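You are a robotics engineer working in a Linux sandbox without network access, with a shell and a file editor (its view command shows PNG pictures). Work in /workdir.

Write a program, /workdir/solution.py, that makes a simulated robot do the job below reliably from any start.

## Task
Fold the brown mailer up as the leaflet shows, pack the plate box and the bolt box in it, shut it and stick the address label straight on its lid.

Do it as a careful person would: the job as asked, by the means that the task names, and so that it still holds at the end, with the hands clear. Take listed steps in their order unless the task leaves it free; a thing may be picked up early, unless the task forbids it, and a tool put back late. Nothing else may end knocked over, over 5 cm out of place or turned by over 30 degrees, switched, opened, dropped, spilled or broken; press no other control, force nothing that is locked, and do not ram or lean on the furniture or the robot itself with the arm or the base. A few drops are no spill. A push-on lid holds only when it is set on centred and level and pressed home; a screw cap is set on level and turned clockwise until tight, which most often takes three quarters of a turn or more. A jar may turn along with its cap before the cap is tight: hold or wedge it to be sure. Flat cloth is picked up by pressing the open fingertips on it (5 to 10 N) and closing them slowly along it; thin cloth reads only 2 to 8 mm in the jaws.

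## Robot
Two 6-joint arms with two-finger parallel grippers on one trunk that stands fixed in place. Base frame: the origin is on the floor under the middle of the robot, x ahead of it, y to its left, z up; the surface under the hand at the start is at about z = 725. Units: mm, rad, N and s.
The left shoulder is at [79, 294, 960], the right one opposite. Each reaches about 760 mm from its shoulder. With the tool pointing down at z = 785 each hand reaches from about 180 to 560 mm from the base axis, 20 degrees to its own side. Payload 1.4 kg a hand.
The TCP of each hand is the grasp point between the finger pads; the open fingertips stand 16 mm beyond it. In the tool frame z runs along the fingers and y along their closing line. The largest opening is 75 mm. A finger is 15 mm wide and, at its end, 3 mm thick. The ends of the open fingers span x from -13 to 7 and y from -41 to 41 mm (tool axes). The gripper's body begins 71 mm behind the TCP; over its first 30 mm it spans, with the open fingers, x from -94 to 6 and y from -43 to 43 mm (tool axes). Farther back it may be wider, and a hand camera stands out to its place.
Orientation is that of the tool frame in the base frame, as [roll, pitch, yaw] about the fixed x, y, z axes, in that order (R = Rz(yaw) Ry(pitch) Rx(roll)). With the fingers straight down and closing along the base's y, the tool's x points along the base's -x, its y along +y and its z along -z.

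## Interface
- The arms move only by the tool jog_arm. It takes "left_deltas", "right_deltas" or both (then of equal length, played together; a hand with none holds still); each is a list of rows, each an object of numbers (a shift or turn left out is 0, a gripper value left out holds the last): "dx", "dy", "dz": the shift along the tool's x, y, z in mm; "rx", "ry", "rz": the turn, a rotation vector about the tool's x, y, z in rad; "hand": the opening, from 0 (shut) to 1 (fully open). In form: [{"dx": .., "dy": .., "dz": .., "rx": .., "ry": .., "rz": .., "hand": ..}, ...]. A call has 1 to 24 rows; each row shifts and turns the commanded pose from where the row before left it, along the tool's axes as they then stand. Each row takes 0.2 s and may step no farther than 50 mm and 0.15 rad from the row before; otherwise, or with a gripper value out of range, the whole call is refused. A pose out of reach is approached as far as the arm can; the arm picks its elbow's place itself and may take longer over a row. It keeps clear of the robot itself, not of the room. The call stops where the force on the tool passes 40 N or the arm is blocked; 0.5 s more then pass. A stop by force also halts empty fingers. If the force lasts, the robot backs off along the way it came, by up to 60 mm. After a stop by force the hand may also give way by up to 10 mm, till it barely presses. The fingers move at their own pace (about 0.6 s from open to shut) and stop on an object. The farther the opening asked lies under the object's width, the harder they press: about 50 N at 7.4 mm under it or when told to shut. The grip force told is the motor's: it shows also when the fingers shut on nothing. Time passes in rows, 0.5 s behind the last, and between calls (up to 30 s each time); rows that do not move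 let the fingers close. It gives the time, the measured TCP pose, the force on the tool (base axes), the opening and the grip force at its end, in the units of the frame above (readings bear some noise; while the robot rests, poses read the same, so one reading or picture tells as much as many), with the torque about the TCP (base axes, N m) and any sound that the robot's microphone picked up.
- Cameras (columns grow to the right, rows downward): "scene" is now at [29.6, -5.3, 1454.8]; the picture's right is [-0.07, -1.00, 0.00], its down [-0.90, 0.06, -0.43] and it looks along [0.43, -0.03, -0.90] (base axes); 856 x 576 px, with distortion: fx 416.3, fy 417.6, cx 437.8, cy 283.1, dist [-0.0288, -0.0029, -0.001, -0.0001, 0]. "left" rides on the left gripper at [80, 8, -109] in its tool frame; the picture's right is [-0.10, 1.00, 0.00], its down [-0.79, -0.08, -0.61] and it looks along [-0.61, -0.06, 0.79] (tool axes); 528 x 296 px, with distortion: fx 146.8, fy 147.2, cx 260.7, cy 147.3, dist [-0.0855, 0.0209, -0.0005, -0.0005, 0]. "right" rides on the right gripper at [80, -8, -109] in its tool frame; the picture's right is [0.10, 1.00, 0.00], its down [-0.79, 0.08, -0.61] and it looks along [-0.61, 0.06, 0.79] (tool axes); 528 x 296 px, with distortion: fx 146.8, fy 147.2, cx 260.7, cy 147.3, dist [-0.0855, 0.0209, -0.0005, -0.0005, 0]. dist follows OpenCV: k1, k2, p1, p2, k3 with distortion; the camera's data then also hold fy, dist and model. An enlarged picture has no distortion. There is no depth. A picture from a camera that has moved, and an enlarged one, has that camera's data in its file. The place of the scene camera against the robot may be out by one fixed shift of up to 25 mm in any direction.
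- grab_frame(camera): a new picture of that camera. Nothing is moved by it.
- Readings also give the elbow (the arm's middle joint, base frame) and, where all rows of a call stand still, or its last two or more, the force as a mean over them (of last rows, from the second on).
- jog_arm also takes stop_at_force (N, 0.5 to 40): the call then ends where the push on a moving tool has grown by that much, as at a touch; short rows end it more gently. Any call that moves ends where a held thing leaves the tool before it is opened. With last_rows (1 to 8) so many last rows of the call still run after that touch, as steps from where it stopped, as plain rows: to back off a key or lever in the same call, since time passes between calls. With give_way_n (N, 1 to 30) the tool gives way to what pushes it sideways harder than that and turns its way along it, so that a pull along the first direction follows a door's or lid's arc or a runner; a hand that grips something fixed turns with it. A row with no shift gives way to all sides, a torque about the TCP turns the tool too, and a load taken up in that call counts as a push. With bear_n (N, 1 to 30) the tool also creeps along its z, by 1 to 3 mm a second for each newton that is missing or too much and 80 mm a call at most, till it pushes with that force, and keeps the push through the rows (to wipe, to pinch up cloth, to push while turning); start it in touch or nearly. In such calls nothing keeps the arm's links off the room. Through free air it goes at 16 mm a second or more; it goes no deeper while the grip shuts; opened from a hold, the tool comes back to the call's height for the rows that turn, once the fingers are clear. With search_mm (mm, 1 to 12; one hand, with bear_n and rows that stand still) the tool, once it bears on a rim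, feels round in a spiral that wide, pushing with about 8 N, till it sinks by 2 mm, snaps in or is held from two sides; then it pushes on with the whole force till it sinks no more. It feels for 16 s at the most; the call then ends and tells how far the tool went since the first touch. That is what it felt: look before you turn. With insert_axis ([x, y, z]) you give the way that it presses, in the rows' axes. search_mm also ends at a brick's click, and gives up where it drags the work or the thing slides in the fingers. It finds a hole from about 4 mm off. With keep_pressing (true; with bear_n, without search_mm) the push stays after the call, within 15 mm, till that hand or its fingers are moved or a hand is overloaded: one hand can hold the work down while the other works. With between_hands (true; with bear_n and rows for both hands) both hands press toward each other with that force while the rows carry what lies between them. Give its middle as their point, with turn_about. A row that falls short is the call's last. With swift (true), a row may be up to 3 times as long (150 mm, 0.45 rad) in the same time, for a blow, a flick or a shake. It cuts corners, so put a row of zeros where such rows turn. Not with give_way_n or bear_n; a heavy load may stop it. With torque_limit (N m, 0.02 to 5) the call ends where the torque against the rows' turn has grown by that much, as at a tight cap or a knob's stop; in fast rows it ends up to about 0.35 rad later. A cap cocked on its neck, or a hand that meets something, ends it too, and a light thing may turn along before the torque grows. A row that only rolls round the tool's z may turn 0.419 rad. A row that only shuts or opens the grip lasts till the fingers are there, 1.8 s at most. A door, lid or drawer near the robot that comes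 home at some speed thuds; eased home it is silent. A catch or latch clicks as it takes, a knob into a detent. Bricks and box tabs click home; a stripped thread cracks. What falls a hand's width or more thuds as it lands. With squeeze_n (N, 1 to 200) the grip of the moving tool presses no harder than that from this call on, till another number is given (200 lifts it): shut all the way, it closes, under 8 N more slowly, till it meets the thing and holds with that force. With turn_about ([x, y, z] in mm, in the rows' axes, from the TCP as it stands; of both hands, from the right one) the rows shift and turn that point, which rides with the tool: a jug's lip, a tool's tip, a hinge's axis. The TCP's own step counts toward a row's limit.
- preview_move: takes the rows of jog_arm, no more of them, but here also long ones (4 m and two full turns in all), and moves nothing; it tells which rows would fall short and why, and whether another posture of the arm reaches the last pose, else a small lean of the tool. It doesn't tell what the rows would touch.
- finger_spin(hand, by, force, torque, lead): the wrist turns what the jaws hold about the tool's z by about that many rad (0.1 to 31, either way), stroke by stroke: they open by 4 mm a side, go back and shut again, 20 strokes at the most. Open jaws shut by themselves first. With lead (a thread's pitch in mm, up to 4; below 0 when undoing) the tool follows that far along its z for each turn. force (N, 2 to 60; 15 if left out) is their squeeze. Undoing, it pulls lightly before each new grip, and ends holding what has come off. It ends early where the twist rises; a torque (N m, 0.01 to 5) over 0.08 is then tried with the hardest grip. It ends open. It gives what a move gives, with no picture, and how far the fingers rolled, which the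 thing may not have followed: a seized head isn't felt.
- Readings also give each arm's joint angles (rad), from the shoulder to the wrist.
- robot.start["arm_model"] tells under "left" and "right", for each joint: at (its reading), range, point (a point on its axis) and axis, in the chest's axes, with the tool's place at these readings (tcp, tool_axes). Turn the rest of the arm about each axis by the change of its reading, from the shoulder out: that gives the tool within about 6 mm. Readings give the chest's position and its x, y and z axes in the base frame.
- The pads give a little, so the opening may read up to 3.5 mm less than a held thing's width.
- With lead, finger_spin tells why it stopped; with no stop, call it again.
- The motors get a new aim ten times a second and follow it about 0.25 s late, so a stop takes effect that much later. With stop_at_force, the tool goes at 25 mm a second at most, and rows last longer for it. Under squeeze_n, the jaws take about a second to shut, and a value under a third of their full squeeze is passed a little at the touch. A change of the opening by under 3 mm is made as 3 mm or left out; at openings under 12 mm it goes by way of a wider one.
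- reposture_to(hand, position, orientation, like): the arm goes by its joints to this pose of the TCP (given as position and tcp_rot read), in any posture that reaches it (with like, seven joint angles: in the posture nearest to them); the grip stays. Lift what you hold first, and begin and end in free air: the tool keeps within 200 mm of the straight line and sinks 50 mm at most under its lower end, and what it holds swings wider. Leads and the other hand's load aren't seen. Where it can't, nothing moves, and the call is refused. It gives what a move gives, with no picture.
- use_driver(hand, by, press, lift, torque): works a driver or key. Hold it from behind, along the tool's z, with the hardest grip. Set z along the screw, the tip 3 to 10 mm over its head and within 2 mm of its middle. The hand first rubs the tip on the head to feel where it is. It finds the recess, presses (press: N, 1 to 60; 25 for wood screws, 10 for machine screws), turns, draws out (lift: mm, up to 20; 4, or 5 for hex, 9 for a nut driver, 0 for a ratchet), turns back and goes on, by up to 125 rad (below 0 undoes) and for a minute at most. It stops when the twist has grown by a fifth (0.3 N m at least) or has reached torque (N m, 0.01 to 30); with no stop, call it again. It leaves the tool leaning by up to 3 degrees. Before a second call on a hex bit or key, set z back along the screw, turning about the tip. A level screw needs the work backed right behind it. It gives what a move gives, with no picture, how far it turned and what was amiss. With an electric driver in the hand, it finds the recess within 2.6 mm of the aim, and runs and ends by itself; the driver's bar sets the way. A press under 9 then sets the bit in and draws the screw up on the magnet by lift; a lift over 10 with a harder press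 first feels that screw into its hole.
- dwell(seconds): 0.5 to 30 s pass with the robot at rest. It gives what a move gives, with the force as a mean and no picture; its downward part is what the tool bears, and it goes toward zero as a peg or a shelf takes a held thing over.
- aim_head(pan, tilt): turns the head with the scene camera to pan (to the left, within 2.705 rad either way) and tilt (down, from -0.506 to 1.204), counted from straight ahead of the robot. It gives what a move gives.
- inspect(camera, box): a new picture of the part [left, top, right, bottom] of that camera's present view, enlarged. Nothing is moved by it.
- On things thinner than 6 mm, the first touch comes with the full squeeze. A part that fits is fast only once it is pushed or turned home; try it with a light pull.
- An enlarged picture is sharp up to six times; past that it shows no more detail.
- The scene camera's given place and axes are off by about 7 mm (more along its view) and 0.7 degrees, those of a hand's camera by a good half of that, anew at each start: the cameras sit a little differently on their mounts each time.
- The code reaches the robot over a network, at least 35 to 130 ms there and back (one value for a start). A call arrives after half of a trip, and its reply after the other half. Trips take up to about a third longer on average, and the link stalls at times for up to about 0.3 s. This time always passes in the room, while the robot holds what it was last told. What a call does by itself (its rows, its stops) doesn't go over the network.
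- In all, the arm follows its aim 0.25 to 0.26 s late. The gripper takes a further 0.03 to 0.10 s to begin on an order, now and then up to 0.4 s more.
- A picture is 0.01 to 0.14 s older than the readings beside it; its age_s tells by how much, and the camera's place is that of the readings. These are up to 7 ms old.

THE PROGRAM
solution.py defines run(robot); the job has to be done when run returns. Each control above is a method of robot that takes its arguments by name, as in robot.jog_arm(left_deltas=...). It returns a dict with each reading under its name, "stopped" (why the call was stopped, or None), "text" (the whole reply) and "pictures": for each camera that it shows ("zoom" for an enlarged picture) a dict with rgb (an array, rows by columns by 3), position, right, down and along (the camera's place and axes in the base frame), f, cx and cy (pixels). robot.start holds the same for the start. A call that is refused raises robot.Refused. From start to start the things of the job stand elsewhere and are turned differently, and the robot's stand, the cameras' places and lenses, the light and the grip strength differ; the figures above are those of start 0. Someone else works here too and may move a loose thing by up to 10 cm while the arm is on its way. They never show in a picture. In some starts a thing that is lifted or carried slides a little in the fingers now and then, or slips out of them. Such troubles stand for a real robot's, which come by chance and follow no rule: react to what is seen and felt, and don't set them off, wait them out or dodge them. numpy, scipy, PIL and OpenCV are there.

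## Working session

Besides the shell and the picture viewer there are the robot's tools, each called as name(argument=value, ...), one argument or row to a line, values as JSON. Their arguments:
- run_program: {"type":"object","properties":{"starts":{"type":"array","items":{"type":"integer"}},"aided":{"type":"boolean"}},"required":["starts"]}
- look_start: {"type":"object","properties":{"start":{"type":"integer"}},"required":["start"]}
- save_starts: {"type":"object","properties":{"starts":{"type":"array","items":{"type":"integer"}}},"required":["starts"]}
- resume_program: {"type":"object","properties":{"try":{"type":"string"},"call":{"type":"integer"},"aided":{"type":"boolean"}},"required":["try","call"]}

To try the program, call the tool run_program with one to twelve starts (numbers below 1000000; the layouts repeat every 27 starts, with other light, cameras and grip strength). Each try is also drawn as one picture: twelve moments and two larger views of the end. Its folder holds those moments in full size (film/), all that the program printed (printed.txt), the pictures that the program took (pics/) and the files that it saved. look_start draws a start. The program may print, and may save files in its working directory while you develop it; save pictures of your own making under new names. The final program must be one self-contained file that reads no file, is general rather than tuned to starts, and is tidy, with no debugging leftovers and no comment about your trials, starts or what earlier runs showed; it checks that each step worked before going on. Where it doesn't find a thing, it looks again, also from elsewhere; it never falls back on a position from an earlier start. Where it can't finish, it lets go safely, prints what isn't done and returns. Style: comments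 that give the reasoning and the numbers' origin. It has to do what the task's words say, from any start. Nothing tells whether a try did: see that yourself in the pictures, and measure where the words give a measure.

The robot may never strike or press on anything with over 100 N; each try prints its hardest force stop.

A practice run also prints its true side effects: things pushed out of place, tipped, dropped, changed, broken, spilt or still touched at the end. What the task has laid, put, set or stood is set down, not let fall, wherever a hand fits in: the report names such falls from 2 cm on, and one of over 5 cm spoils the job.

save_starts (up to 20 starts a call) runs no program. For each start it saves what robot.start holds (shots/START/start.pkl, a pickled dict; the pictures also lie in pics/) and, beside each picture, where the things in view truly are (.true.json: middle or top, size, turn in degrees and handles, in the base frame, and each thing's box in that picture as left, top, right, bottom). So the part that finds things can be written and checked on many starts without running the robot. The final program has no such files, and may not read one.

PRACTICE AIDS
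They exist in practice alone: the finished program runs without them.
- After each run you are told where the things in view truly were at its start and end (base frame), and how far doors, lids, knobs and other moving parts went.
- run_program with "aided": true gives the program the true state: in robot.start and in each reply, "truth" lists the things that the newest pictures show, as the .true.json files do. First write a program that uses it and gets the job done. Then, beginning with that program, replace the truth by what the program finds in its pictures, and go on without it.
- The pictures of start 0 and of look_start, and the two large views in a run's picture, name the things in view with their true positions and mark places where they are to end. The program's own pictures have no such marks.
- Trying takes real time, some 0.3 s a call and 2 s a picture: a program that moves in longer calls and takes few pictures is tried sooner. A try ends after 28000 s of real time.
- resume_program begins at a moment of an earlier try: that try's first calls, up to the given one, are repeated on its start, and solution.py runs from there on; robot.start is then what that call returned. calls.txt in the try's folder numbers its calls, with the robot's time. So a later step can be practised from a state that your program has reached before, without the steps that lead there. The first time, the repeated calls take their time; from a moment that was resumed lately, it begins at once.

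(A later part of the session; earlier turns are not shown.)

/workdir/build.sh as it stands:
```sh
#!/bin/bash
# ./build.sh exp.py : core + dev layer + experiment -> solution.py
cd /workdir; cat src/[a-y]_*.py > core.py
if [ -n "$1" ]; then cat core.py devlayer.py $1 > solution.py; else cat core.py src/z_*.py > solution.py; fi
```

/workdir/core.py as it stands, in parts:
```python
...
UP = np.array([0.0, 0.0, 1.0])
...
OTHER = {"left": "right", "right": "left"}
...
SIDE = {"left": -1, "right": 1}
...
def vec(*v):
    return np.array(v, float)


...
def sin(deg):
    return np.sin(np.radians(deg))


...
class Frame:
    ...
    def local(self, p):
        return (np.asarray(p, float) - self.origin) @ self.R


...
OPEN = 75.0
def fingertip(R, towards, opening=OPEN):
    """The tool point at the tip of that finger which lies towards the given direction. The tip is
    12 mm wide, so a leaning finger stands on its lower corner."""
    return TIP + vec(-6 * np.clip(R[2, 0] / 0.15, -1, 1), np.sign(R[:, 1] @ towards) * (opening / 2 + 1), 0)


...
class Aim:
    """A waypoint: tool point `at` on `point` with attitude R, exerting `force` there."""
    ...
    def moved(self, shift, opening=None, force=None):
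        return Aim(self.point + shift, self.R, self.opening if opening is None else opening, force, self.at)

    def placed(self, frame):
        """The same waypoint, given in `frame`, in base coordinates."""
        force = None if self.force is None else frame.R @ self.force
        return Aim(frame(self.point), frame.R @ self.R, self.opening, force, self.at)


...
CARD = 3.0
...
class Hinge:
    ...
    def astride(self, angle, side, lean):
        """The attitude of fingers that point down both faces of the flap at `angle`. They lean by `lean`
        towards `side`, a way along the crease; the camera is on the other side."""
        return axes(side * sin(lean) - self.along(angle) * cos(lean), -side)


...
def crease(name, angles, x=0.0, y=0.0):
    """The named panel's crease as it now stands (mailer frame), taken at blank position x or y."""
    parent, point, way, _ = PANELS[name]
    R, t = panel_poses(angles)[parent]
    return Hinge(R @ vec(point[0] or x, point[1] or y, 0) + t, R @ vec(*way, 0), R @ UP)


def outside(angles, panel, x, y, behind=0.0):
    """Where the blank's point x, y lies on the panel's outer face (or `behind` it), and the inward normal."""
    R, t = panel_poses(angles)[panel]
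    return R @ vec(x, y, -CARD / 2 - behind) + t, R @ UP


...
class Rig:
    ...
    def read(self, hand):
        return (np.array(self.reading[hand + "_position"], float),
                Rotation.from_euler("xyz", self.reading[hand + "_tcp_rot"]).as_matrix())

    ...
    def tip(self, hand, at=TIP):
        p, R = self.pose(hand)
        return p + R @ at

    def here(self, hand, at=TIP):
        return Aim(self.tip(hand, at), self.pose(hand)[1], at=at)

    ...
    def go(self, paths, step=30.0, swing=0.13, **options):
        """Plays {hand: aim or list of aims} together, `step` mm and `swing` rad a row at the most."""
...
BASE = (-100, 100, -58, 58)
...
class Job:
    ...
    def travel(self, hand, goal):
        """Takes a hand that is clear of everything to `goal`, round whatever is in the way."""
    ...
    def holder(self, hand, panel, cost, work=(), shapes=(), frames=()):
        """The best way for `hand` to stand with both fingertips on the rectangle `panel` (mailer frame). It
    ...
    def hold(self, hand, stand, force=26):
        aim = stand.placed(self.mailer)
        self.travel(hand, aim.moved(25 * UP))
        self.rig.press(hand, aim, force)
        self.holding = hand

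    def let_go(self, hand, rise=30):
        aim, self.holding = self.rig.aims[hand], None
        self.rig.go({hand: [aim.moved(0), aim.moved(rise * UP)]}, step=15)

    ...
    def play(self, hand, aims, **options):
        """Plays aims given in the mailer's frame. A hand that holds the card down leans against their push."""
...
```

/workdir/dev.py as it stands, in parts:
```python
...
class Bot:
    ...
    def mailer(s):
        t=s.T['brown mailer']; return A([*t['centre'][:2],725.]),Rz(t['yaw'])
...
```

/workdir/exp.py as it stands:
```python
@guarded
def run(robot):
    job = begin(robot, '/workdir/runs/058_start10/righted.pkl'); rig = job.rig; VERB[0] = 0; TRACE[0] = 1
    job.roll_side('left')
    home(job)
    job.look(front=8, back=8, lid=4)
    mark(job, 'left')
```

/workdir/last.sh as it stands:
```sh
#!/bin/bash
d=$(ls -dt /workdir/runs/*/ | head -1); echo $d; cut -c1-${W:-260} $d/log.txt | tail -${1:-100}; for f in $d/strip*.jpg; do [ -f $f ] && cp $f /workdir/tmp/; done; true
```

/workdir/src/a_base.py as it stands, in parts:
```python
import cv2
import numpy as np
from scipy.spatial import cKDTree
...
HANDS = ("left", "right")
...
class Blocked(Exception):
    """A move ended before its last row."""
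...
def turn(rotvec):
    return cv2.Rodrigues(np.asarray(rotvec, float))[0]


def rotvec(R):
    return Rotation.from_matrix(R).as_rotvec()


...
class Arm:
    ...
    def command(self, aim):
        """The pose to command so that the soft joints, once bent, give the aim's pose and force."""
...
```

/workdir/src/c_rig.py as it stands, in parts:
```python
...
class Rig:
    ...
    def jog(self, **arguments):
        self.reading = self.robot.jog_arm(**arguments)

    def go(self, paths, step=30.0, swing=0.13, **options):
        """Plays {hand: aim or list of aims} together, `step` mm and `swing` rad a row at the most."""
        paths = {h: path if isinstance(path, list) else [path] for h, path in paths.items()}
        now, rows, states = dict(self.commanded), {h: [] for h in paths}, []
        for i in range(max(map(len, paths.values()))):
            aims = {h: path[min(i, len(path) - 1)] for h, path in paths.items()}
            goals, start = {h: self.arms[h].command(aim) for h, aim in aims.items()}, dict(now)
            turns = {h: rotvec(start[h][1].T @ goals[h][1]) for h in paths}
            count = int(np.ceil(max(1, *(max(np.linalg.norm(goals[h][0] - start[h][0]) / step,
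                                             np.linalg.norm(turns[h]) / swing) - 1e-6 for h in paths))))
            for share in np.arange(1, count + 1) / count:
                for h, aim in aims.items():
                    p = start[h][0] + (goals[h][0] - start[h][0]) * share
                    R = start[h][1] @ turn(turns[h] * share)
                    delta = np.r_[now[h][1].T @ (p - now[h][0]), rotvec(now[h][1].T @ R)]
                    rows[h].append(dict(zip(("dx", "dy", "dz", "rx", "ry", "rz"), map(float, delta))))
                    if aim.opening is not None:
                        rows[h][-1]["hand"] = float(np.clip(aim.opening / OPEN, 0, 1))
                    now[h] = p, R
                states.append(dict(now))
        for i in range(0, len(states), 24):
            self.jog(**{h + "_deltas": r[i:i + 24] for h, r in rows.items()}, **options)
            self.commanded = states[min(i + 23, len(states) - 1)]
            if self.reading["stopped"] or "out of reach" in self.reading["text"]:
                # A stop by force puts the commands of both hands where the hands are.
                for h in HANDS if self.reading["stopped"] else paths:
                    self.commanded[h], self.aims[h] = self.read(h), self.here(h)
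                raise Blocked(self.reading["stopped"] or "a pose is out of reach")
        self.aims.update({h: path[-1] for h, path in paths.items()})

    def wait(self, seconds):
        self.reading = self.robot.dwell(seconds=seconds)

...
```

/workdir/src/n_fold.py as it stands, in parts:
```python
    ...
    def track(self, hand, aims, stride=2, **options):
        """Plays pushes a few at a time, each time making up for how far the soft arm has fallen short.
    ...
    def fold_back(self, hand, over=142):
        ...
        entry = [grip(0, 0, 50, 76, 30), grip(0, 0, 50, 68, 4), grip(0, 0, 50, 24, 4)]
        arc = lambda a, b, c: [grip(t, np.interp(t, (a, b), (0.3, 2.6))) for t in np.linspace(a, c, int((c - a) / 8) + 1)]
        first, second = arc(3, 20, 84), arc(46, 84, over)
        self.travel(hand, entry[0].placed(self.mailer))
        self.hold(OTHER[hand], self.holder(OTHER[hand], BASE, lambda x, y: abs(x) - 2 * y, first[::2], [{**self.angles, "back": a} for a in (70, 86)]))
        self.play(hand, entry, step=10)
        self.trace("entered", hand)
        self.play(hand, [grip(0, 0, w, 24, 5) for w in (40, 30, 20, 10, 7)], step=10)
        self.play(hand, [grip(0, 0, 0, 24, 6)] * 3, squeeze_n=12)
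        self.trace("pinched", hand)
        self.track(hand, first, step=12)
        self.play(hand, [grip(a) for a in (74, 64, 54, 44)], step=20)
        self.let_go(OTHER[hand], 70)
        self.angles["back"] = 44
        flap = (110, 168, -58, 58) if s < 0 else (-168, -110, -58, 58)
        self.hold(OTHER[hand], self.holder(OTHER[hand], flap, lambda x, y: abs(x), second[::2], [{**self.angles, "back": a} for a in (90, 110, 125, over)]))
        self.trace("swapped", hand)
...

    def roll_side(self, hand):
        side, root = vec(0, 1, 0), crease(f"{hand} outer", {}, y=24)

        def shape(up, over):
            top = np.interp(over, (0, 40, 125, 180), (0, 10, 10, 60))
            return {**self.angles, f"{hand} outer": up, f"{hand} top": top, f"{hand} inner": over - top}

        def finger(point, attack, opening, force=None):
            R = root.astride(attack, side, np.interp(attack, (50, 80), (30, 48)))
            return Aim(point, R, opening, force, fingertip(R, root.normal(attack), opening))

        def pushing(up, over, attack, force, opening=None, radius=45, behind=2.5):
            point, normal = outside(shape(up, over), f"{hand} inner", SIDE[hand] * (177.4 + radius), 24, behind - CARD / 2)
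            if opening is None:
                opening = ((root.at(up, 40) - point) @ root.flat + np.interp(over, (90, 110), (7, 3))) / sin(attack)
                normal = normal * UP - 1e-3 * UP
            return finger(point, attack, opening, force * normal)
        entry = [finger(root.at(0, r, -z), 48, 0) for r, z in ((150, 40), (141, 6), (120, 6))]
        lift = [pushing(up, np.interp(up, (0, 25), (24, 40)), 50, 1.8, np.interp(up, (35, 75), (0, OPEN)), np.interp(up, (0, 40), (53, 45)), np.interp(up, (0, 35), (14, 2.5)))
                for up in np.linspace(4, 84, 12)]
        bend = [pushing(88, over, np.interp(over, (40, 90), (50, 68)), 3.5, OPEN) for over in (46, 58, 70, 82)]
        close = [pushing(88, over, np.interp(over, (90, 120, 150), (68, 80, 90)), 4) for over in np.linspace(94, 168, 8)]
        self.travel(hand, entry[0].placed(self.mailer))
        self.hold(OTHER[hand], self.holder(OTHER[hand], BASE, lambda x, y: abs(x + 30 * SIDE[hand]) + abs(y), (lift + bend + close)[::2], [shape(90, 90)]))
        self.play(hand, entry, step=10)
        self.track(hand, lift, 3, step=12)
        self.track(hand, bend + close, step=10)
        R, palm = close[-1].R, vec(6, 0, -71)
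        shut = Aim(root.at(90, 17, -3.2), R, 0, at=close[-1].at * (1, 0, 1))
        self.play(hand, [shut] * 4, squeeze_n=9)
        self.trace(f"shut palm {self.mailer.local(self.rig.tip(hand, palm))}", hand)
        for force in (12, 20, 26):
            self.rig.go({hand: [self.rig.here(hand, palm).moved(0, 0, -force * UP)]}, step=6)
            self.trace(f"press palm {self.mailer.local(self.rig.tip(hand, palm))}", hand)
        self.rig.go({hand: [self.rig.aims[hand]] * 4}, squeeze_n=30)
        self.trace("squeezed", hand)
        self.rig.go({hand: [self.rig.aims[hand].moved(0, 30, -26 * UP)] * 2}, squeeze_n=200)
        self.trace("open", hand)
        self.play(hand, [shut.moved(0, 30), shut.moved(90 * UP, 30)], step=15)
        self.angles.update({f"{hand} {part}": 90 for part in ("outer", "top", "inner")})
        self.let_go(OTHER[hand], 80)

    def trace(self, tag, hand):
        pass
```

resume_program(
  try="058_start10",
  call=267,
  aided=true,
)

```text
start 10: the program ran to its end; ended at 624 s after 24 calls; force stops 1, the hardest at 40 N; side effects: kit box is still touched; kit box left side is still touched; kit box left inner is still touched; picture: runs/059_start10/film.png
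truly, at the start (base frame, mm): brown mailer middle [394.0, 21.0, 726.0], turned -90.0 degrees; plate box middle [336.0, 366.0, 735.0], turned -179.0 degrees; brown mailer inside top [398.0, 21.0, 728.0], turned -90.0 degrees; bolt box middle [536.0, 351.0, 734.0], turned 176.0 degrees; address label middle [570.0, -256.0, 800.0], turned -124.0 degrees; brown mailer left inner wall middle [394.0, 230.0, 726.0], turned to 0.0 degrees (shut 90.0, open 0.0); brown mailer left wall top middle [394.0, 196.0, 726.0], turned to 0.0 degrees (shut 90.0, open 0.0); brown mailer left outer wall middle [394.0, 161.0, 726.0], turned to 0.0 degrees (shut 90.0, open 0.0); brown mailer right front ear middle [302.0, -111.0, 726.0], turned to -0.0 degrees (shut 90.0, open 0.0); brown mailer front wall middle [301.0, 21.0, 726.0], turned to 0.0 degrees (shut 90.0, open 0.0); brown mailer left front ear middle [302.0, 153.0, 726.0], turned to -0.0 degrees (shut 90.0, open 0.0); brown mailer left back ear middle [486.0, 153.0, 726.0], turned to 0.0 degrees (shut 90.0, open 0.0); brown mailer right outer wall middle [394.0, -119.0, 726.0], turned to 0.0 degrees (shut 90.0, open 0.0); brown mailer right wall top middle [393.0, -154.0, 726.0], turned to 0.0 degrees (shut 90.0, open 0.0); brown mailer right inner wall middle [393.0, -188.0, 726.0], turned to 0.0 degrees (shut 90.0, open 0.0); brown mailer right back ear middle [485.0, -112.0, 726.0], turned to 0.0 degrees (shut 90.0, open 0.0)
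truly, at the end (base frame, mm): brown mailer middle [399.0, 13.0, 726.0], turned -94.0 degrees; plate box middle [336.0, 366.0, 735.0], turned -179.0 degrees; brown mailer inside top [403.0, 12.0, 728.0], turned -94.0 degrees; bolt box middle [536.0, 351.0, 734.0], turned 176.0 degrees; address label middle [570.0, -256.0, 800.0], turned -124.0 degrees; brown mailer left wall top middle [406.0, 118.0, 793.0], turned to 7.1 degrees (shut 90.0, open 0.0); brown mailer left inner wall middle [404.0, 89.0, 784.0], turned to 104.3 degrees (shut 90.0, open 0.0); brown mailer left outer wall middle [406.0, 120.0, 758.0], turned to 91.7 degrees (shut 90.0, open 0.0); brown mailer left back ear middle [445.0, 111.0, 761.0], turned to 99.1 degrees (shut 90.0, open 0.0); brown mailer right front ear middle [352.0, -88.0, 761.0], turned to 93.8 degrees (shut 90.0, open 0.0); brown mailer right back ear middle [432.0, -93.0, 761.0], turned to 93.3 degrees (shut 90.0, open 0.0); brown mailer left front ear middle [365.0, 116.0, 761.0], turned to 97.9 degrees (shut 90.0, open 0.0); brown mailer right outer wall middle [390.0, -127.0, 727.0], turned to 0.1 degrees (shut 90.0, open 0.0); brown mailer left lid wing middle [485.0, 128.0, 849.0], turned to 6.1 degrees (shut 90.0, open 0.0); brown mailer front wall middle [332.0, 17.0, 757.0], turned to 79.1 degrees (shut 90.0, open 0.0); brown mailer back wall middle [466.0, 9.0, 758.0], turned to 80.4 degrees (shut 90.0, open 0.0)
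truly, parts that move: brown mailer left inner wall turns from 90 (shut) to 0 (open) degrees: 0 at the start, 0 to 104.4 on the way, 104.3 at the end; brown mailer left wall top turns from 90 (shut) to 0 (open) degrees: 0 at the start, 0 to 14.9 on the way, 7.1 at the end; brown mailer left outer wall turns from 90 (shut) to 0 (open) degrees: 0 at the start, 0 to 92.1 on the way, 91.7 at the end; brown mailer right front ear turns from 90 (shut) to 0 (open) degrees: -0 at the start, -0.5 to 160.2 on the way, 93.8 at the end; brown mailer front wall turns from 90 (shut) to 0 (open) degrees: 0 at the start, 0 to 92.2 on the way, 79.1 at the end; brown mailer left front ear turns from 90 (shut) to 0 (open) degrees: -0 at the start, -0.6 to 153.9 on the way, 97.9 at the end; brown mailer left back ear turns from 90 (shut) to 0 (open) degrees: 0 at the start, -1.2 to 157.5 on the way, 99.1 at the end; brown mailer right outer wall turns from 90 (shut) to 0 (open) degrees: 0 at the start, 0 to 0.1 on the way, 0.1 at the end
```

```bash
cd /workdir && W=200 ./last.sh 200 | grep -v travel | sed 's/Rbe=93 Rfe=94//'
```

```text
/workdir/runs/059_start10/
   holder right free 15 at [ 70. -10.   3.] z [ -2.   0. -10.] x [10. -0. -2.]
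SNAP 0 612s miss [-1. -3. -5.] bias -2 w0 F[-1.  1. -1.]: Lbe=92 Linner=32 Louter=16 Ltop=9 Lwing=6  back=78 front=80 | [393.0, 16.0, 726.0] yaw -91 tilt 0
SNAP 1 614s miss [ 2. -2. -5.] bias -2 w10 F[-2.  2. -1.]: Lbe=92 Linner=36 Louter=36 Ltop=11 Lwing=6  back=78 front=80 | [393.0, 16.0, 726.0] yaw -91 tilt 0
SNAP 2 616s miss [ 1.  1. -3.] bias -1 w51 F[-2.  0.  0.]: Lbe=92 Linner=34 Louter=60 Ltop=10 Lwing=6  back=78 front=80 | [393.0, 16.0, 726.0] yaw -91 tilt 0
SNAP 3 618s miss [ 0.  2. -4.] bias 1 w75 F[ 0. -0.  2.]: Lbe=92 Lfe=90 Linner=32 Louter=82 Ltop=9 Lwing=6  front=80 | [393.0, 16.0, 726.0] yaw -91 tilt 0
SNAP 4 619s miss [-2.  5.  1.] bias -1 w75 F[-1.  0.  3.]: Lbe=92 Lfe=92 Linner=40 Louter=91 Ltop=13 Lwing=6  front=79 | [393.0, 16.0, 726.0] yaw -91 tilt 0
SNAP 5 620s miss [-2.  5.  0.] bias -2 w75 F[ 1. -1.  4.]: Lbe=92 Lfe=91 Linner=61 Louter=90 Ltop=15 Lwing=6  front=79 | [393.0, 16.0, 726.0] yaw -91 tilt 0
SNAP 6 622s miss [5. 7. 4.] bias -4 w51 F[-1.  1.  3.]: Lbe=94 Lfe=90 Linner=99 Louter=82 Ltop=13 Lwing=6  front=79 | [393.0, 16.0, 726.0] yaw -91 tilt 0
SNAP 7 623s miss [-3.  6. -7.] bias 1 w43 F[-1. -3.  7.]: Lbe=112 Lfe=99 Linner=102 Louter=92 Ltop=9 Lwing=6  front=79 | [393.0, 16.0, 726.0] yaw -91 tilt 0
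624s stops so far: 1, the hardest at 40 N stopped in row 2 (right hand): the force on the tool passed its limit at 40 N (the readings are from after the stop); the commanded pose is now the measured o
CRASH Blocked('stopped in row 2 (right hand): the force on the tool passed its limit at 40 N (the readings are from after the stop); the commanded pose is now the measured one') run:1377 roll_side:120
SNAP 8 624s crash: Lbe=101 Lfe=99 Linner=104 Louter=92 Ltop=7 Lwing=6  back=80 front=79 | [399.0, 13.0, 726.0] yaw -94 tilt 0
```

```bash
cd /workdir
python3 - <<'EOF'
s=open('src/n_fold.py').read()
a=s.index('    def roll_side'); b=s.index('    def trace')
s=s[:a]+'''    def roll_side(self, hand):
        rig, side, root = self.rig, vec(0, 1, 0), crease(f"{hand} outer", {}, y=24)

        def shape(up, over):
            top = np.interp(over, (0, 40, 125, 180), (0, 10, 10, 60))
            return {**self.angles, f"{hand} outer": up, f"{hand} top": top, f"{hand} inner": over - top}

        def finger(point, attack, opening, force=None, lean=30):
            R = root.astride(attack, side, lean)
            return Aim(point, R, opening, force, fingertip(R, root.normal(attack), opening))

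        def on_wall(up, over, radius, behind=1.0):
            return outside(shape(up, over), f"{hand} inner", SIDE[hand] * (177.4 + radius), 24, behind)

        def pushing(up, over, attack, force, opening, radius=50, behind=1.0, lean=30):
            point, normal = on_wall(up, over, radius, behind)
            return finger(point, attack, opening, force * normal, lean)

        def closing(over):
            """The outer fingertip on the outer wall, with the inner one where it bends the inner wall to `over`."""
            attack, point = np.interp(over, (90, 135, 160), (66, 84, 90)), on_wall(88, over, np.interp(over, (85, 140), (51, 43)))[0]
            opening = ((root.at(88, 42, CARD / 2) - point) @ root.flat) / sin(attack) - 1
            inner = finger(point, attack, opening, lean=48)
            at = fingertip(inner.R, root.flat, opening)
            return Aim(inner.tcp + inner.R @ at, inner.R, opening, np.interp(over, (110, 170), (-4, 0)) * UP, at)
        entry = [finger(root.at(0, r, -z), 48, 0) for r, z in ((150, 40), (141, 6), (120, 6))]
        lift = [pushing(up, np.interp(up, (0, 25), (24, 40)), 50, 1.8, np.interp(up, (35, 75), (0, OPEN)), 51, np.interp(up, (0, 35), (12, 1)))
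                for up in np.linspace(4, 84, 12)]
        bend = [pushing(87, over, attack, 3, OPEN, lean=lean) for over, attack, lean in ((46, 52, 33), (58, 57, 38), (70, 62, 43), (82, 66, 48))]
        close = [closing(over) for over in (88, 100, 110, 120, 130, 142, 155, 168)]
        self.travel(hand, entry[0].placed(self.mailer))
        self.hold(OTHER[hand], self.holder(OTHER[hand], BASE, lambda x, y: abs(x + 30 * SIDE[hand]) + abs(y), (lift + bend + close)[::2], [shape(90, 90)]), 22)
        self.play(hand, entry, step=10)
        self.track(hand, lift, 4, step=12)
        self.track(hand, bend, step=10)
        for shift in (0, 3, -3, 6, -6):
            bias = np.zeros(3)
            for aim in close:
                for _ in range(3):
                    self.play(hand, [aim.moved(bias + shift * root.flat, force=aim.force)], step=6)
                    at = fingertip(aim.R, root.flat, rig.opening(hand))
                    miss = aim.point + shift * root.flat - self.mailer.local(rig.tip(hand, at))
                    bias = np.clip(bias + 0.8 * miss * (1, 0, 0.6) * (not self.dry), (-15, 0, -5), (15, 0, 8))
                    self.trace(f"miss {miss} bias {bias}", hand)
                    if abs(miss[0]) < 1.3 and abs(miss[2]) < 4:
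                        break
                if miss[2] < -6:
                    break
            else:
                break
        R, palm = close[-1].R, vec(6, 0, -71)
        shut = Aim(root.at(90, 17, -3.2), R, 0, at=close[-1].at * (1, 0, 1))
        self.play(hand, [shut] * 4, squeeze_n=9)
        self.trace(f"shut palm {self.mailer.local(self.rig.tip(hand, palm))}", hand)
        for force in (12, 20, 24):
            self.rig.go({hand: [self.rig.here(hand, palm).moved(0, 0, -force * UP)]}, step=6)
            self.trace(f"press palm {self.mailer.local(self.rig.tip(hand, palm))}", hand)
        self.rig.go({hand: [self.rig.aims[hand]] * 4}, squeeze_n=30)
        self.trace("squeezed", hand)
        self.rig.go({hand: [self.rig.aims[hand].moved(0, 30, -20 * UP)] * 2}, squeeze_n=200)
        self.trace("open", hand)
        self.play(hand, [shut.moved(0, 30), shut.moved(90 * UP, 30)], step=15)
        self.angles.update({f"{hand} {part}": 90 for part in ("outer", "top", "inner")})
        self.let_go(OTHER[hand], 80)

'''+s[b:]
open('src/n_fold.py','w').write(s)
EOF
./build.sh exp.py && python3 dry.py 10 'WARN|holder|attempt [0-9][0-9]|NEAR|pusher' | uniq
```

```text
   holder right free 15 at [ 70. -10.   3.] z [ -2.   0. -10.] x [10. -0. -2.]
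   travel right attempt 10 free 17 need 16
WARN travel:923 right margin 0.05 cmd 0.04 gap 256
NEAR roll_side:1231 left left back ear -4 [-105.  -40.   77.]
NEAR roll_side:1233 left left back ear -4 [-105.  -40.   77.]
dry ok 28 calls 65 s; cpu 1.5
```

resume_program(
  try="058_start10",
  call=267,
  aided=true,
)

```text
start 10: the program ran to its end; ended at 652 s after 70 calls; force stops 0; side effects: kit box is still touched; kit box left side is still touched; kit box left inner is still touched; picture: runs/060_start10/film.png
truly, at the start (base frame, mm): brown mailer middle [394.0, 21.0, 726.0], turned -90.0 degrees; plate box middle [336.0, 366.0, 735.0], turned -179.0 degrees; brown mailer inside top [398.0, 21.0, 728.0], turned -90.0 degrees; bolt box middle [536.0, 351.0, 734.0], turned 176.0 degrees; address label middle [570.0, -256.0, 800.0], turned -124.0 degrees; brown mailer left inner wall middle [394.0, 230.0, 726.0], turned to 0.0 degrees (shut 90.0, open 0.0); brown mailer left wall top middle [394.0, 196.0, 726.0], turned to 0.0 degrees (shut 90.0, open 0.0); brown mailer left outer wall middle [394.0, 161.0, 726.0], turned to 0.0 degrees (shut 90.0, open 0.0); brown mailer right front ear middle [302.0, -111.0, 726.0], turned to -0.0 degrees (shut 90.0, open 0.0); brown mailer front wall middle [301.0, 21.0, 726.0], turned to 0.0 degrees (shut 90.0, open 0.0); brown mailer left front ear middle [302.0, 153.0, 726.0], turned to -0.0 degrees (shut 90.0, open 0.0); brown mailer left back ear middle [486.0, 153.0, 726.0], turned to 0.0 degrees (shut 90.0, open 0.0); brown mailer right outer wall middle [394.0, -119.0, 726.0], turned to 0.0 degrees (shut 90.0, open 0.0); brown mailer right wall top middle [393.0, -154.0, 726.0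], turned to 0.0 degrees (shut 90.0, open 0.0); brown mailer right inner wall middle [393.0, -188.0, 726.0], turned to 0.0 degrees (shut 90.0, open 0.0); brown mailer right back ear middle [485.0, -112.0, 726.0], turned to 0.0 degrees (shut 90.0, open 0.0)
truly, at the end (base frame, mm): brown mailer middle [396.0, 14.0, 727.0], turned -92.0 degrees; plate box middle [336.0, 366.0, 735.0], turned -179.0 degrees; brown mailer inside top [400.0, 14.0, 728.0], turned -92.0 degrees; bolt box middle [536.0, 351.0, 734.0], turned 176.0 degrees; address label middle [570.0, -256.0, 800.0], turned -124.0 degrees; brown mailer left inner wall middle [399.0, 92.0, 782.0], turned to 109.0 degrees (shut 90.0, open 0.0); brown mailer left wall top middle [400.0, 120.0, 793.0], turned to 7.4 degrees (shut 90.0, open 0.0); brown mailer left outer wall middle [400.0, 121.0, 758.0], turned to 91.7 degrees (shut 90.0, open 0.0); brown mailer left front ear middle [361.0, 112.0, 760.0], turned to 106.9 degrees (shut 90.0, open 0.0); brown mailer right front ear middle [354.0, -88.0, 760.0], turned to 93.8 degrees (shut 90.0, open 0.0); brown mailer left back ear middle [439.0, 109.0, 760.0], turned to 107.1 degrees (shut 90.0, open 0.0); brown mailer right back ear middle [430.0, -91.0, 760.0], turned to 93.3 degrees (shut 90.0, open 0.0); brown mailer right outer wall middle [391.0, -126.0, 727.0], turned to 0.0 degrees (shut 90.0, open 0.0); brown mailer front wall middle [331.0, 16.0, 758.0], turned to 82.9 degrees (shut 90.0, open 0.0); brown mailer back wall middle [461.0, 11.0, 758.0], turned to 83.1 degrees (shut 90.0, open 0.0); brown mailer left lid wing middle [474.0, 131.0, 850.0], turned to 6.1 degrees (shut 90.0, open 0.0)
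truly, parts that move: brown mailer left inner wall turns from 90 (shut) to 0 (open) degrees: 0 at the start, 0 to 126.7 on the way, 109 at the end; brown mailer left wall top turns from 90 (shut) to 0 (open) degrees: 0 at the start, 0 to 38.6 on the way, 7.4 at the end; brown mailer left outer wall turns from 90 (shut) to 0 (open) degrees: 0 at the start, 0 to 91.9 on the way, 91.7 at the end; brown mailer right front ear turns from 90 (shut) to 0 (open) degrees: -0 at the start, -0 to 93.8 on the way, 93.8 at the end; brown mailer front wall turns from 90 (shut) to 0 (open) degrees: 0 at the start, 0 to 82.9 on the way, 82.9 at the end; brown mailer left front ear turns from 90 (shut) to 0 (open) degrees: -0 at the start, -0 to 107.2 on the way, 106.9 at the end; brown mailer left back ear turns from 90 (shut) to 0 (open) degrees: 0 at the start, 0 to 107.4 on the way, 107.1 at the end; brown mailer right outer wall turns from 90 (shut) to 0 (open) degrees: 0 at the start, 0 to 0 on the way, 0 at the end
```

```bash
cd /workdir && W=200 ./last.sh 200 | grep -v travel | sed 's/Rbe=93 Rfe=94//; s/Lwing=6//; s/SNAP//; s/|.*//'
```

```text
/workdir/runs/060_start10/
   holder right free 15 at [ 70. -10.   3.] z [ -2.   0. -10.] x [10. -0. -2.]
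 0 612s miss [-1. -2. -3.] bias -1 w0 F[-2.  1. -1.]: Lbe=92 Linner=32 Louter=25 Ltop=9   back=78 front=80 
 1 614s miss [-0. -1. -3.] bias -1 w37 F[-2.  1. -0.]: Lbe=92 Linner=34 Louter=54 Ltop=10   back=78 front=80 
 2 616s miss [-0.  3. -5.] bias 1 w74 F[-1. -2.  2.]: Lbe=92 Lfe=90 Linner=34 Louter=80 Ltop=10   front=80 
 3 618s miss [-3.  5.  1.] bias -2 w74 F[-1.  2.  1.]: Lbe=92 Lfe=90 Linner=40 Louter=90 Ltop=13   front=80 
 4 619s miss [3. 6. 4.] bias -4 w74 F[-0.  0.  3.]: Lbe=93 Lfe=93 Linner=64 Louter=91 Ltop=14   front=79 
 5 621s miss [ 6. 10.  8.] bias [5. 0. 4.] w56 F[-0.  1.  2.]: Lbe=93 Lfe=93 Linner=81 Louter=91 Ltop=14   front=79 
 6 622s miss [ 3. 13.  9.] bias [7. 0. 8.] w56 F[-1.  0.  3.]: Lbe=93 Lfe=93 Linner=84 Louter=91 Ltop=13   front=79 
 7 623s miss [ 2. 15.  7.] bias [8. 0. 8.] w56 F[-1. -1.  1.]: Lbe=93 Lfe=93 Linner=83 Louter=91 Ltop=11   front=79 
 8 624s miss [-1. 14.  4.] bias [7. 0. 8.] w53 F[-0. -2.  1.]: Lbe=92 Lfe=93 Linner=90 Louter=91 Ltop=11   front=79 
 9 625s miss [-1. 14.  4.] bias [6. 0. 8.] w53 F[-1. -0.  1.]: Lbe=92 Lfe=93 Linner=90 Louter=91 Ltop=11   front=79 
 10 626s miss [ 0. 14.  3.] bias [6. 0. 8.] w49 F[-1. -0.  2.]: Lbe=92 Lfe=92 Linner=100 Louter=91 Ltop=11   front=79 
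 11 628s miss [-1. 12.  1.] bias [5. 0. 8.] w44 F[ 0. -1.  3.]: Lbe=92 Lfe=91 Linner=108 Louter=90 Ltop=10   front=79 
 12 629s miss [-1. 12.  1.] bias [4. 0. 8.] w44 F[ 0. -1.  1.]: Lbe=92 Lfe=90 Linner=108 Louter=90 Ltop=10   front=79 
 13 630s miss [-0. 10. -1.] bias [4. 0. 7.] w38 F[-1. -0.  2.]: Lbe=91 Lfe=90 Linner=118 Louter=89 Ltop=9   front=79 
 14 632s miss [-1.  9. -5.] bias [4. 0. 5.] w32 F[-1. -1.  3.]: Lbe=90 Lfe=90 Linner=125 Louter=90 Ltop=9   front=79 
 15 632s miss [-1.  8. -3.] bias [3. 0. 4.] w32 F[-1. -2.  3.]: Lbe=90 Lfe=90 Linner=127 Louter=90 Ltop=9   front=79 
 16 634s miss [ 0.  6. -7.] bias [4. 0. 0.] w26 F[-1. -7.  9.]: Lbe=90 Lfe=90 Linner=125 Louter=90 Ltop=20   front=80 
 17 635s miss [ 0.  6. -6.] bias [ 4.  0. -3.] w26 F[-4. -8. 12.]: Lbe=90 Lfe=90 Linner=125 Louter=90 Ltop=21   front=80 
 18 636s miss [ 0.  4. -4.] bias [ 4.  0. -5.] w26 F[-1. -7. 10.]: Lbe=90 Lfe=90 Linner=125 Louter=90 Ltop=23   front=80 
 19 638s miss [-1.  1. -8.] bias [ 3.  0. -5.] w19 F[-2. -8. 12.]: Lbe=90 Lfe=90 Linner=125 Louter=90 Ltop=34   front=80 
 20 639s miss [-1.  0. -7.] bias [ 2.  0. -5.] w18 F[-4. -8. 10.]: Lbe=90 Lfe=90 Linner=124 Louter=90 Ltop=37   front=81 
 21 640s miss [-1.  0. -7.] bias [ 2.  0. -5.] w18 F[-2. -7. 10.]: Lbe=90 Lfe=90 Linner=123 Louter=90 Ltop=39   front=81 
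 22 642s miss [ 8. 19. 18.] bias [7. 0. 8.] w56 F[ 1. -0. -1.]: Lbe=88 Lfe=88 Linner=95 Louter=81 Ltop=23   front=80 
 23 643s miss [ 5. 23. 14.] bias [11.  0.  8.] w56 F[ 0. -1. -0.]: Lbe=86 Lfe=86 Linner=92 Louter=77 Ltop=22   front=80 
 24 644s miss [ 4. 23. 14.] bias [14.  0.  8.] w56 F[-2. -0.  0.]: Lbe=86 Lfe=86 Linner=92 Louter=77 Ltop=22   front=80 
 25 646s miss [-1. 22.  8.] bias [13.  0.  8.] w53 F[-2. -2.  2.]: Lbe=96 Lfe=96 Linner=93 Louter=83 Ltop=21  back=80 front=80 
 26 646s miss [-1. 22.  8.] bias [12.  0.  8.] w53 F[-1. -3.  3.]: Lbe=97 Lfe=97 Linner=93 Louter=84 Ltop=21  back=81 front=81 
 27 647s miss [-1. 22.  9.] bias [12.  0.  8.] w53 F[-1. -3.  3.]: Lbe=98 Lfe=97 Linner=93 Louter=84 Ltop=21  back=81 front=81 
 28 649s miss [-4. 21.  5.] bias [9. 0. 8.] w49 F[-2. -4.  4.]: Lbe=105 Lfe=105 Linner=100 Louter=89 Ltop=14  back=82 front=82 
 29 650s miss [-3. 20.  5.] bias [7. 0. 8.] w49 F[-0. -2.  3.]: Lbe=105 Lfe=105 Linner=100 Louter=89 Ltop=14  back=82 front=82 
 30 651s miss [-2. 20.  5.] bias [5. 0. 8.] w48 F[ 0. -2.  3.]: Lbe=104 Lfe=104 Linner=100 Louter=89 Ltop=15  back=82 front=82 
652s stopped in row 1 (left hand): the held thing left the tool; the commanded pose is now the measured one
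CRASH Blocked('stopped in row 1 (left hand): the held thing left the tool; the commanded pose is now the measured one') run:1400 roll_side:1215 play:1004 go:1299 go:426
 31 652s crash: Lbe=107 Lfe=107 Linner=109 Louter=92 Ltop=7   back=83 front=83 
```

```bash
cd /workdir && python3 - <<'EOF'
s=open('src/c_rig.py').read()
a=s.index('    def go(self'); b=s.index('    def wait(')
s=s[:a]+'''    def rows(self, goals, step, swing):
        """Cuts the way through `goals` ({hand: (position, attitude, opening)}) into rows.
        Each comes with the commanded poses that it leads to."""
        now, rows = dict(self.commanded), []
        for goal in goals:
            start = dict(now)
            turns = {h: rotvec(start[h][1].T @ goal[h][1]) for h in goal}
            count = int(np.ceil(max(1, *(max(np.linalg.norm(goal[h][0] - start[h][0]) / step,
                                             np.linalg.norm(turns[h]) / swing) - 1e-6 for h in goal))))
            for share in np.arange(1, count + 1) / count:
                row = {}
                for h, (end, _, opening) in goal.items():
                    p, R = start[h][0] + (end - start[h][0]) * share, start[h][1] @ turn(turns[h] * share)
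                    delta = np.r_[now[h][1].T @ (p - now[h][0]), rotvec(now[h][1].T @ R)]
                    row[h] = dict(zip(("dx", "dy", "dz", "rx", "ry", "rz"), map(float, delta)))
                    if opening is not None:
                        row[h]["hand"] = float(np.clip(opening / OPEN, 0, 1))
                    now[h] = p, R
                rows.append((row, dict(now)))
        return rows

    def go(self, paths, step=30.0, swing=0.13, **options):
        """Plays {hand: aim or list of aims} together, `step` mm and `swing` rad a row at the most."""
        paths = {h: path if isinstance(path, list) else [path] for h, path in paths.items()}
        aims = [{h: path[min(i, len(path) - 1)] for h, path in paths.items()} for i in range(max(map(len, paths.values())))]
        rows = self.rows([{h: (*self.arms[h].command(a), a.opening) for h, a in both.items()} for both in aims], step, swing)
        while rows:
            self.jog(**{h + "_deltas": [row[h] for row, _ in rows[:24]] for h in rows[0][0]}, **options)
            stopped = self.reading["stopped"]
            if not stopped and "out of reach" not in self.reading["text"]:
                self.commanded, rows = rows[:24][-1][1], rows[24:]
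                continue
            # A stop puts the commands of both hands where the hands are.
            for h in HANDS if stopped else paths:
                self.commanded[h] = self.read(h)
            if not stopped or "held thing left" not in stopped:
                self.aims.update({h: self.here(h) for h in (HANDS if stopped else paths)})
                raise Blocked(stopped or "a pose is out of reach")
            # Card that springs out from between the fingers is no reason to stop.
            rest = rows[int(re.search(r"row (\\d+)", stopped)[1]) - 1:]
            rows = self.rows([{h: (*poses[h], OPEN * row[h]["hand"] if "hand" in row.get(h, ()) else None) for h in HANDS}
                              for row, poses in rest], step, swing)
        self.aims.update(aims[-1])

'''+s[b:]
open('src/c_rig.py','w').write(s)
s=open('src/a_base.py').read()
s=s.replace('import cv2\n','import re\n\nimport cv2\n',1)
open('src/a_base.py','w').write(s)
s=open('src/n_fold.py').read()
s=s.replace("y=24)","y=29)").replace("(177.4 + radius), 24,","(177.4 + radius), 29,")
s=s.replace("for aim in close:\n","for aim in close[:5]:\n").replace("if miss[2] < -6:","if miss[2] < -8:")
s=s.replace('''        R, palm = close[-1].R''','''        self.play(hand, [a.moved(bias * (1, 0, 0) + shift * root.flat, force=a.force) for a in close[5:]], step=6)
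        self.trace("closing", hand)
        R, palm = close[-1].R''').replace("squeeze_n=9)","squeeze_n=12)")
open('src/n_fold.py','w').write(s)
EOF
./build.sh exp.py && python3 dry.py 10 'WARN|holder|attempt [0-9][0-9]|NEAR|pusher' | uniq
```

```text
   holder right free 15 at [ 70. -10.   3.] z [ -2.   0. -10.] x [10. -0. -2.]
   travel right attempt 10 free 17 need 16
WARN travel:939 right margin 0.05 cmd 0.04 gap 256
NEAR roll_side:1249 left left back ear -4 [-105.  -35.   77.]
NEAR roll_side:1251 left left back ear -4 [-105.  -35.   77.]
dry ok 26 calls 64 s; cpu 2.0
```

resume_program(
  try="058_start10",
  call=267,
  aided=true,
)

```text
start 10: the program ran to its end; ended at 659 s after 55 calls; force stops 0; side effects: none; picture: runs/061_start10/film.png
truly, at the start (base frame, mm): brown mailer middle [394.0, 21.0, 726.0], turned -90.0 degrees; plate box middle [336.0, 366.0, 735.0], turned -179.0 degrees; brown mailer inside top [398.0, 21.0, 728.0], turned -90.0 degrees; bolt box middle [536.0, 351.0, 734.0], turned 176.0 degrees; address label middle [570.0, -256.0, 800.0], turned -124.0 degrees; brown mailer left inner wall middle [394.0, 230.0, 726.0], turned to 0.0 degrees (shut 90.0, open 0.0); brown mailer left wall top middle [394.0, 196.0, 726.0], turned to 0.0 degrees (shut 90.0, open 0.0); brown mailer left outer wall middle [394.0, 161.0, 726.0], turned to 0.0 degrees (shut 90.0, open 0.0); brown mailer right front ear middle [302.0, -111.0, 726.0], turned to -0.0 degrees (shut 90.0, open 0.0); brown mailer front wall middle [301.0, 21.0, 726.0], turned to 0.0 degrees (shut 90.0, open 0.0); brown mailer left front ear middle [302.0, 153.0, 726.0], turned to -0.0 degrees (shut 90.0, open 0.0); brown mailer left back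 ear middle [486.0, 153.0, 726.0], turned to 0.0 degrees (shut 90.0, open 0.0); brown mailer right outer wall middle [394.0, -119.0, 726.0], turned to 0.0 degrees (shut 90.0, open 0.0); brown mailer right wall top middle [393.0, -154.0, 726.0], turned to 0.0 degrees (shut 90.0, open 0.0); brown mailer right inner wall middle [393.0, -188.0, 726.0], turned to 0.0 degrees (shut 90.0, open 0.0); brown mailer right back ear middle [485.0, -112.0, 726.0], turned to 0.0 degrees (shut 90.0, open 0.0)
truly, at the end (base frame, mm): brown mailer middle [398.0, 15.0, 726.0], turned -93.0 degrees; plate box middle [336.0, 366.0, 735.0], turned -179.0 degrees; brown mailer inside top [402.0, 14.0, 728.0], turned -93.0 degrees; bolt box middle [536.0, 351.0, 734.0], turned 176.0 degrees; address label middle [570.0, -256.0, 800.0], turned -124.0 degrees; brown mailer left wall top middle [407.0, 162.0, 779.0], turned to 28.0 degrees (shut 90.0, open 0.0); brown mailer right inner wall middle [386.0, -192.0, 738.0], turned to 20.6 degrees (shut 90.0, open 0.0); brown mailer left inner wall middle [405.0, 136.0, 797.0], turned to 72.2 degrees (shut 90.0, open 0.0); brown mailer left lid wing middle [488.0, 130.0, 849.0], turned to 6.1 degrees (shut 90.0, open 0.0); brown mailer left front ear middle [364.0, 123.0, 761.0], turned to 87.9 degrees (shut 90.0, open 0.0); brown mailer left outer wall middle [406.0, 142.0, 751.0], turned to 51.6 degrees (shut 90.0, open 0.0); brown mailer right wall top middle [388.0, -160.0, 727.0], turned to 0.6 degrees (shut 90.0, open 0.0); brown mailer right lid wing middle [476.0, -111.0, 848.0], turned to 0.0 degrees (shut 90.0, open 0.0); brown mailer left back ear middle [445.0, 118.0, 762.0], turned to 88.0 degrees (shut 90.0, open 0.0); brown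 mailer right outer wall middle [390.0, -125.0, 727.0], turned to 0.0 degrees (shut 90.0, open 0.0); brown mailer right front ear middle [352.0, -86.0, 761.0], turned to 93.8 degrees (shut 90.0, open 0.0)
truly, parts that move: brown mailer left inner wall turns from 90 (shut) to 0 (open) degrees: 0 at the start, 0 to 126.2 on the way, 72.2 at the end; brown mailer left wall top turns from 90 (shut) to 0 (open) degrees: 0 at the start, 0 to 57.9 on the way, 28 at the end; brown mailer left outer wall turns from 90 (shut) to 0 (open) degrees: 0 at the start, 0 to 90.9 on the way, 51.6 at the end; brown mailer right front ear turns from 90 (shut) to 0 (open) degrees: -0 at the start, -0 to 93.8 on the way, 93.8 at the end; brown mailer front wall turns from 90 (shut) to 0 (open) degrees: 0 at the start, 0 to 82 on the way, 79.5 at the end; brown mailer left front ear turns from 90 (shut) to 0 (open) degrees: -0 at the start, -0 to 93.1 on the way, 87.9 at the end; brown mailer left back ear turns from 90 (shut) to 0 (open) degrees: 0 at the start, 0 to 92.8 on the way, 88 at the end; brown mailer right outer wall turns from 90 (shut) to 0 (open) degrees: 0 at the start, 0 to 0 on the way, 0 at the end
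```

```bash
cd /workdir && W=200 ./last.sh 24 | grep -v travel | sed 's/Rbe=93 Rfe=94//; s/Lwing=6//; s/SNAP//; s/|.*//'
```

```text
/workdir/runs/061_start10/
 3 618s miss [-3.  5.  1.] bias -2 w74 F[0. 1. 2.]: Lbe=92 Lfe=90 Linner=40 Louter=90 Ltop=13   front=80 
 4 620s miss [3. 5. 3.] bias -3 w74 F[-0.  1.  3.]: Lbe=93 Lfe=93 Linner=63 Louter=91 Ltop=15   front=79 
 5 621s miss [6. 9. 8.] bias [5. 0. 4.] w56 F[-0. -1.  3.]: Lbe=93 Lfe=93 Linner=81 Louter=91 Ltop=14   front=79 
 6 622s miss [ 3. 12.  9.] bias [8. 0. 8.] w56 F[-0.  0.  1.]: Lbe=93 Lfe=93 Linner=83 Louter=91 Ltop=13   front=79 
 7 623s miss [ 1. 15.  7.] bias [8. 0. 8.] w56 F[-0. -0.  1.]: Lbe=93 Lfe=93 Linner=83 Louter=91 Ltop=11   front=79 
 8 624s miss [-2. 14.  4.] bias [7. 0. 8.] w53 F[-1. -0.  2.]: Lbe=92 Lfe=92 Linner=90 Louter=91 Ltop=11   front=79 
 9 625s miss [-2. 14.  3.] bias [6. 0. 8.] w53 F[-1.  0.  2.]: Lbe=92 Lfe=92 Linner=90 Louter=91 Ltop=11   front=79 
 10 626s miss [-1. 14.  3.] bias [5. 0. 8.] w53 F[1. 1. 0.]: Lbe=92 Lfe=92 Linner=90 Louter=91 Ltop=11   front=79 
 11 628s miss [ 0. 14.  2.] bias [5. 0. 8.] w49 F[-1. -1.  2.]: Lbe=92 Lfe=90 Linner=99 Louter=90 Ltop=11   front=79 
 12 630s miss [-1. 13.  1.] bias [4. 0. 8.] w44 F[-1. -2.  2.]: Lbe=92 Lfe=90 Linner=107 Louter=90 Ltop=11   front=79 
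 13 630s miss [ 1. 12.  0.] bias [5. 0. 8.] w44 F[ 1. -1.  2.]: Lbe=92 Lfe=90 Linner=107 Louter=90 Ltop=11   front=79 
 14 632s miss [-1. 11. -1.] bias [4. 0. 7.] w38 F[-1. -1.  1.]: Lbe=92 Lfe=90 Linner=117 Louter=90 Ltop=10   front=79 
 15 633s closing w23 F[-4. -9. 14.]: Lbe=90 Lfe=90 Linner=126 Louter=90 Ltop=24   front=80 
 16 635s shut palm [-100.  -34.   93.] w22 F[-2. -7. 12.]: Lbe=90 Lfe=90 Linner=123 Louter=90 Ltop=30   front=80 
 17 638s press palm [-99. -36.  90.] w20 F[2. 2. 6.]: Lbe=90 Lfe=90 Linner=124 Louter=90 Ltop=34   front=80 
 18 640s press palm [-101.  -39.   85.] w16 F[ 1.  2. 13.]: Lbe=90 Lfe=90 Linner=123 Louter=90 Ltop=43   front=81 
 19 642s press palm [-104.  -43.   76.] w11 F[ 1.  4. 10.]: Lbe=90 Lfe=90 Linner=122 Louter=90 Ltop=53   front=82 
 20 644s squeezed w8 F[ 2.  5. 11.]: Lbe=90 Lfe=90 Linner=122 Louter=90 Ltop=58   front=82 
 21 645s open w30 F[ 2.  5. 10.]: Lbe=90 Lfe=90 Linner=114 Louter=90 Ltop=52  back=82 front=82 
   look share 0.74 moved [2. 5.] -2.7 front=79~0.4 back=79~0.8 left front ear=90~1.5 left back ear=92~1.5 left wing=8~1.2 left outer=94~0.5 left top=90~1.1 left inner=90~1.1 right front ear=94~0.6 rig
      true Lbe=88 Lfe=88 Linner=72 Louter=52 Ltop=28  Rfe=94 Rinner=21 
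MARK left call 55 (+267)
```

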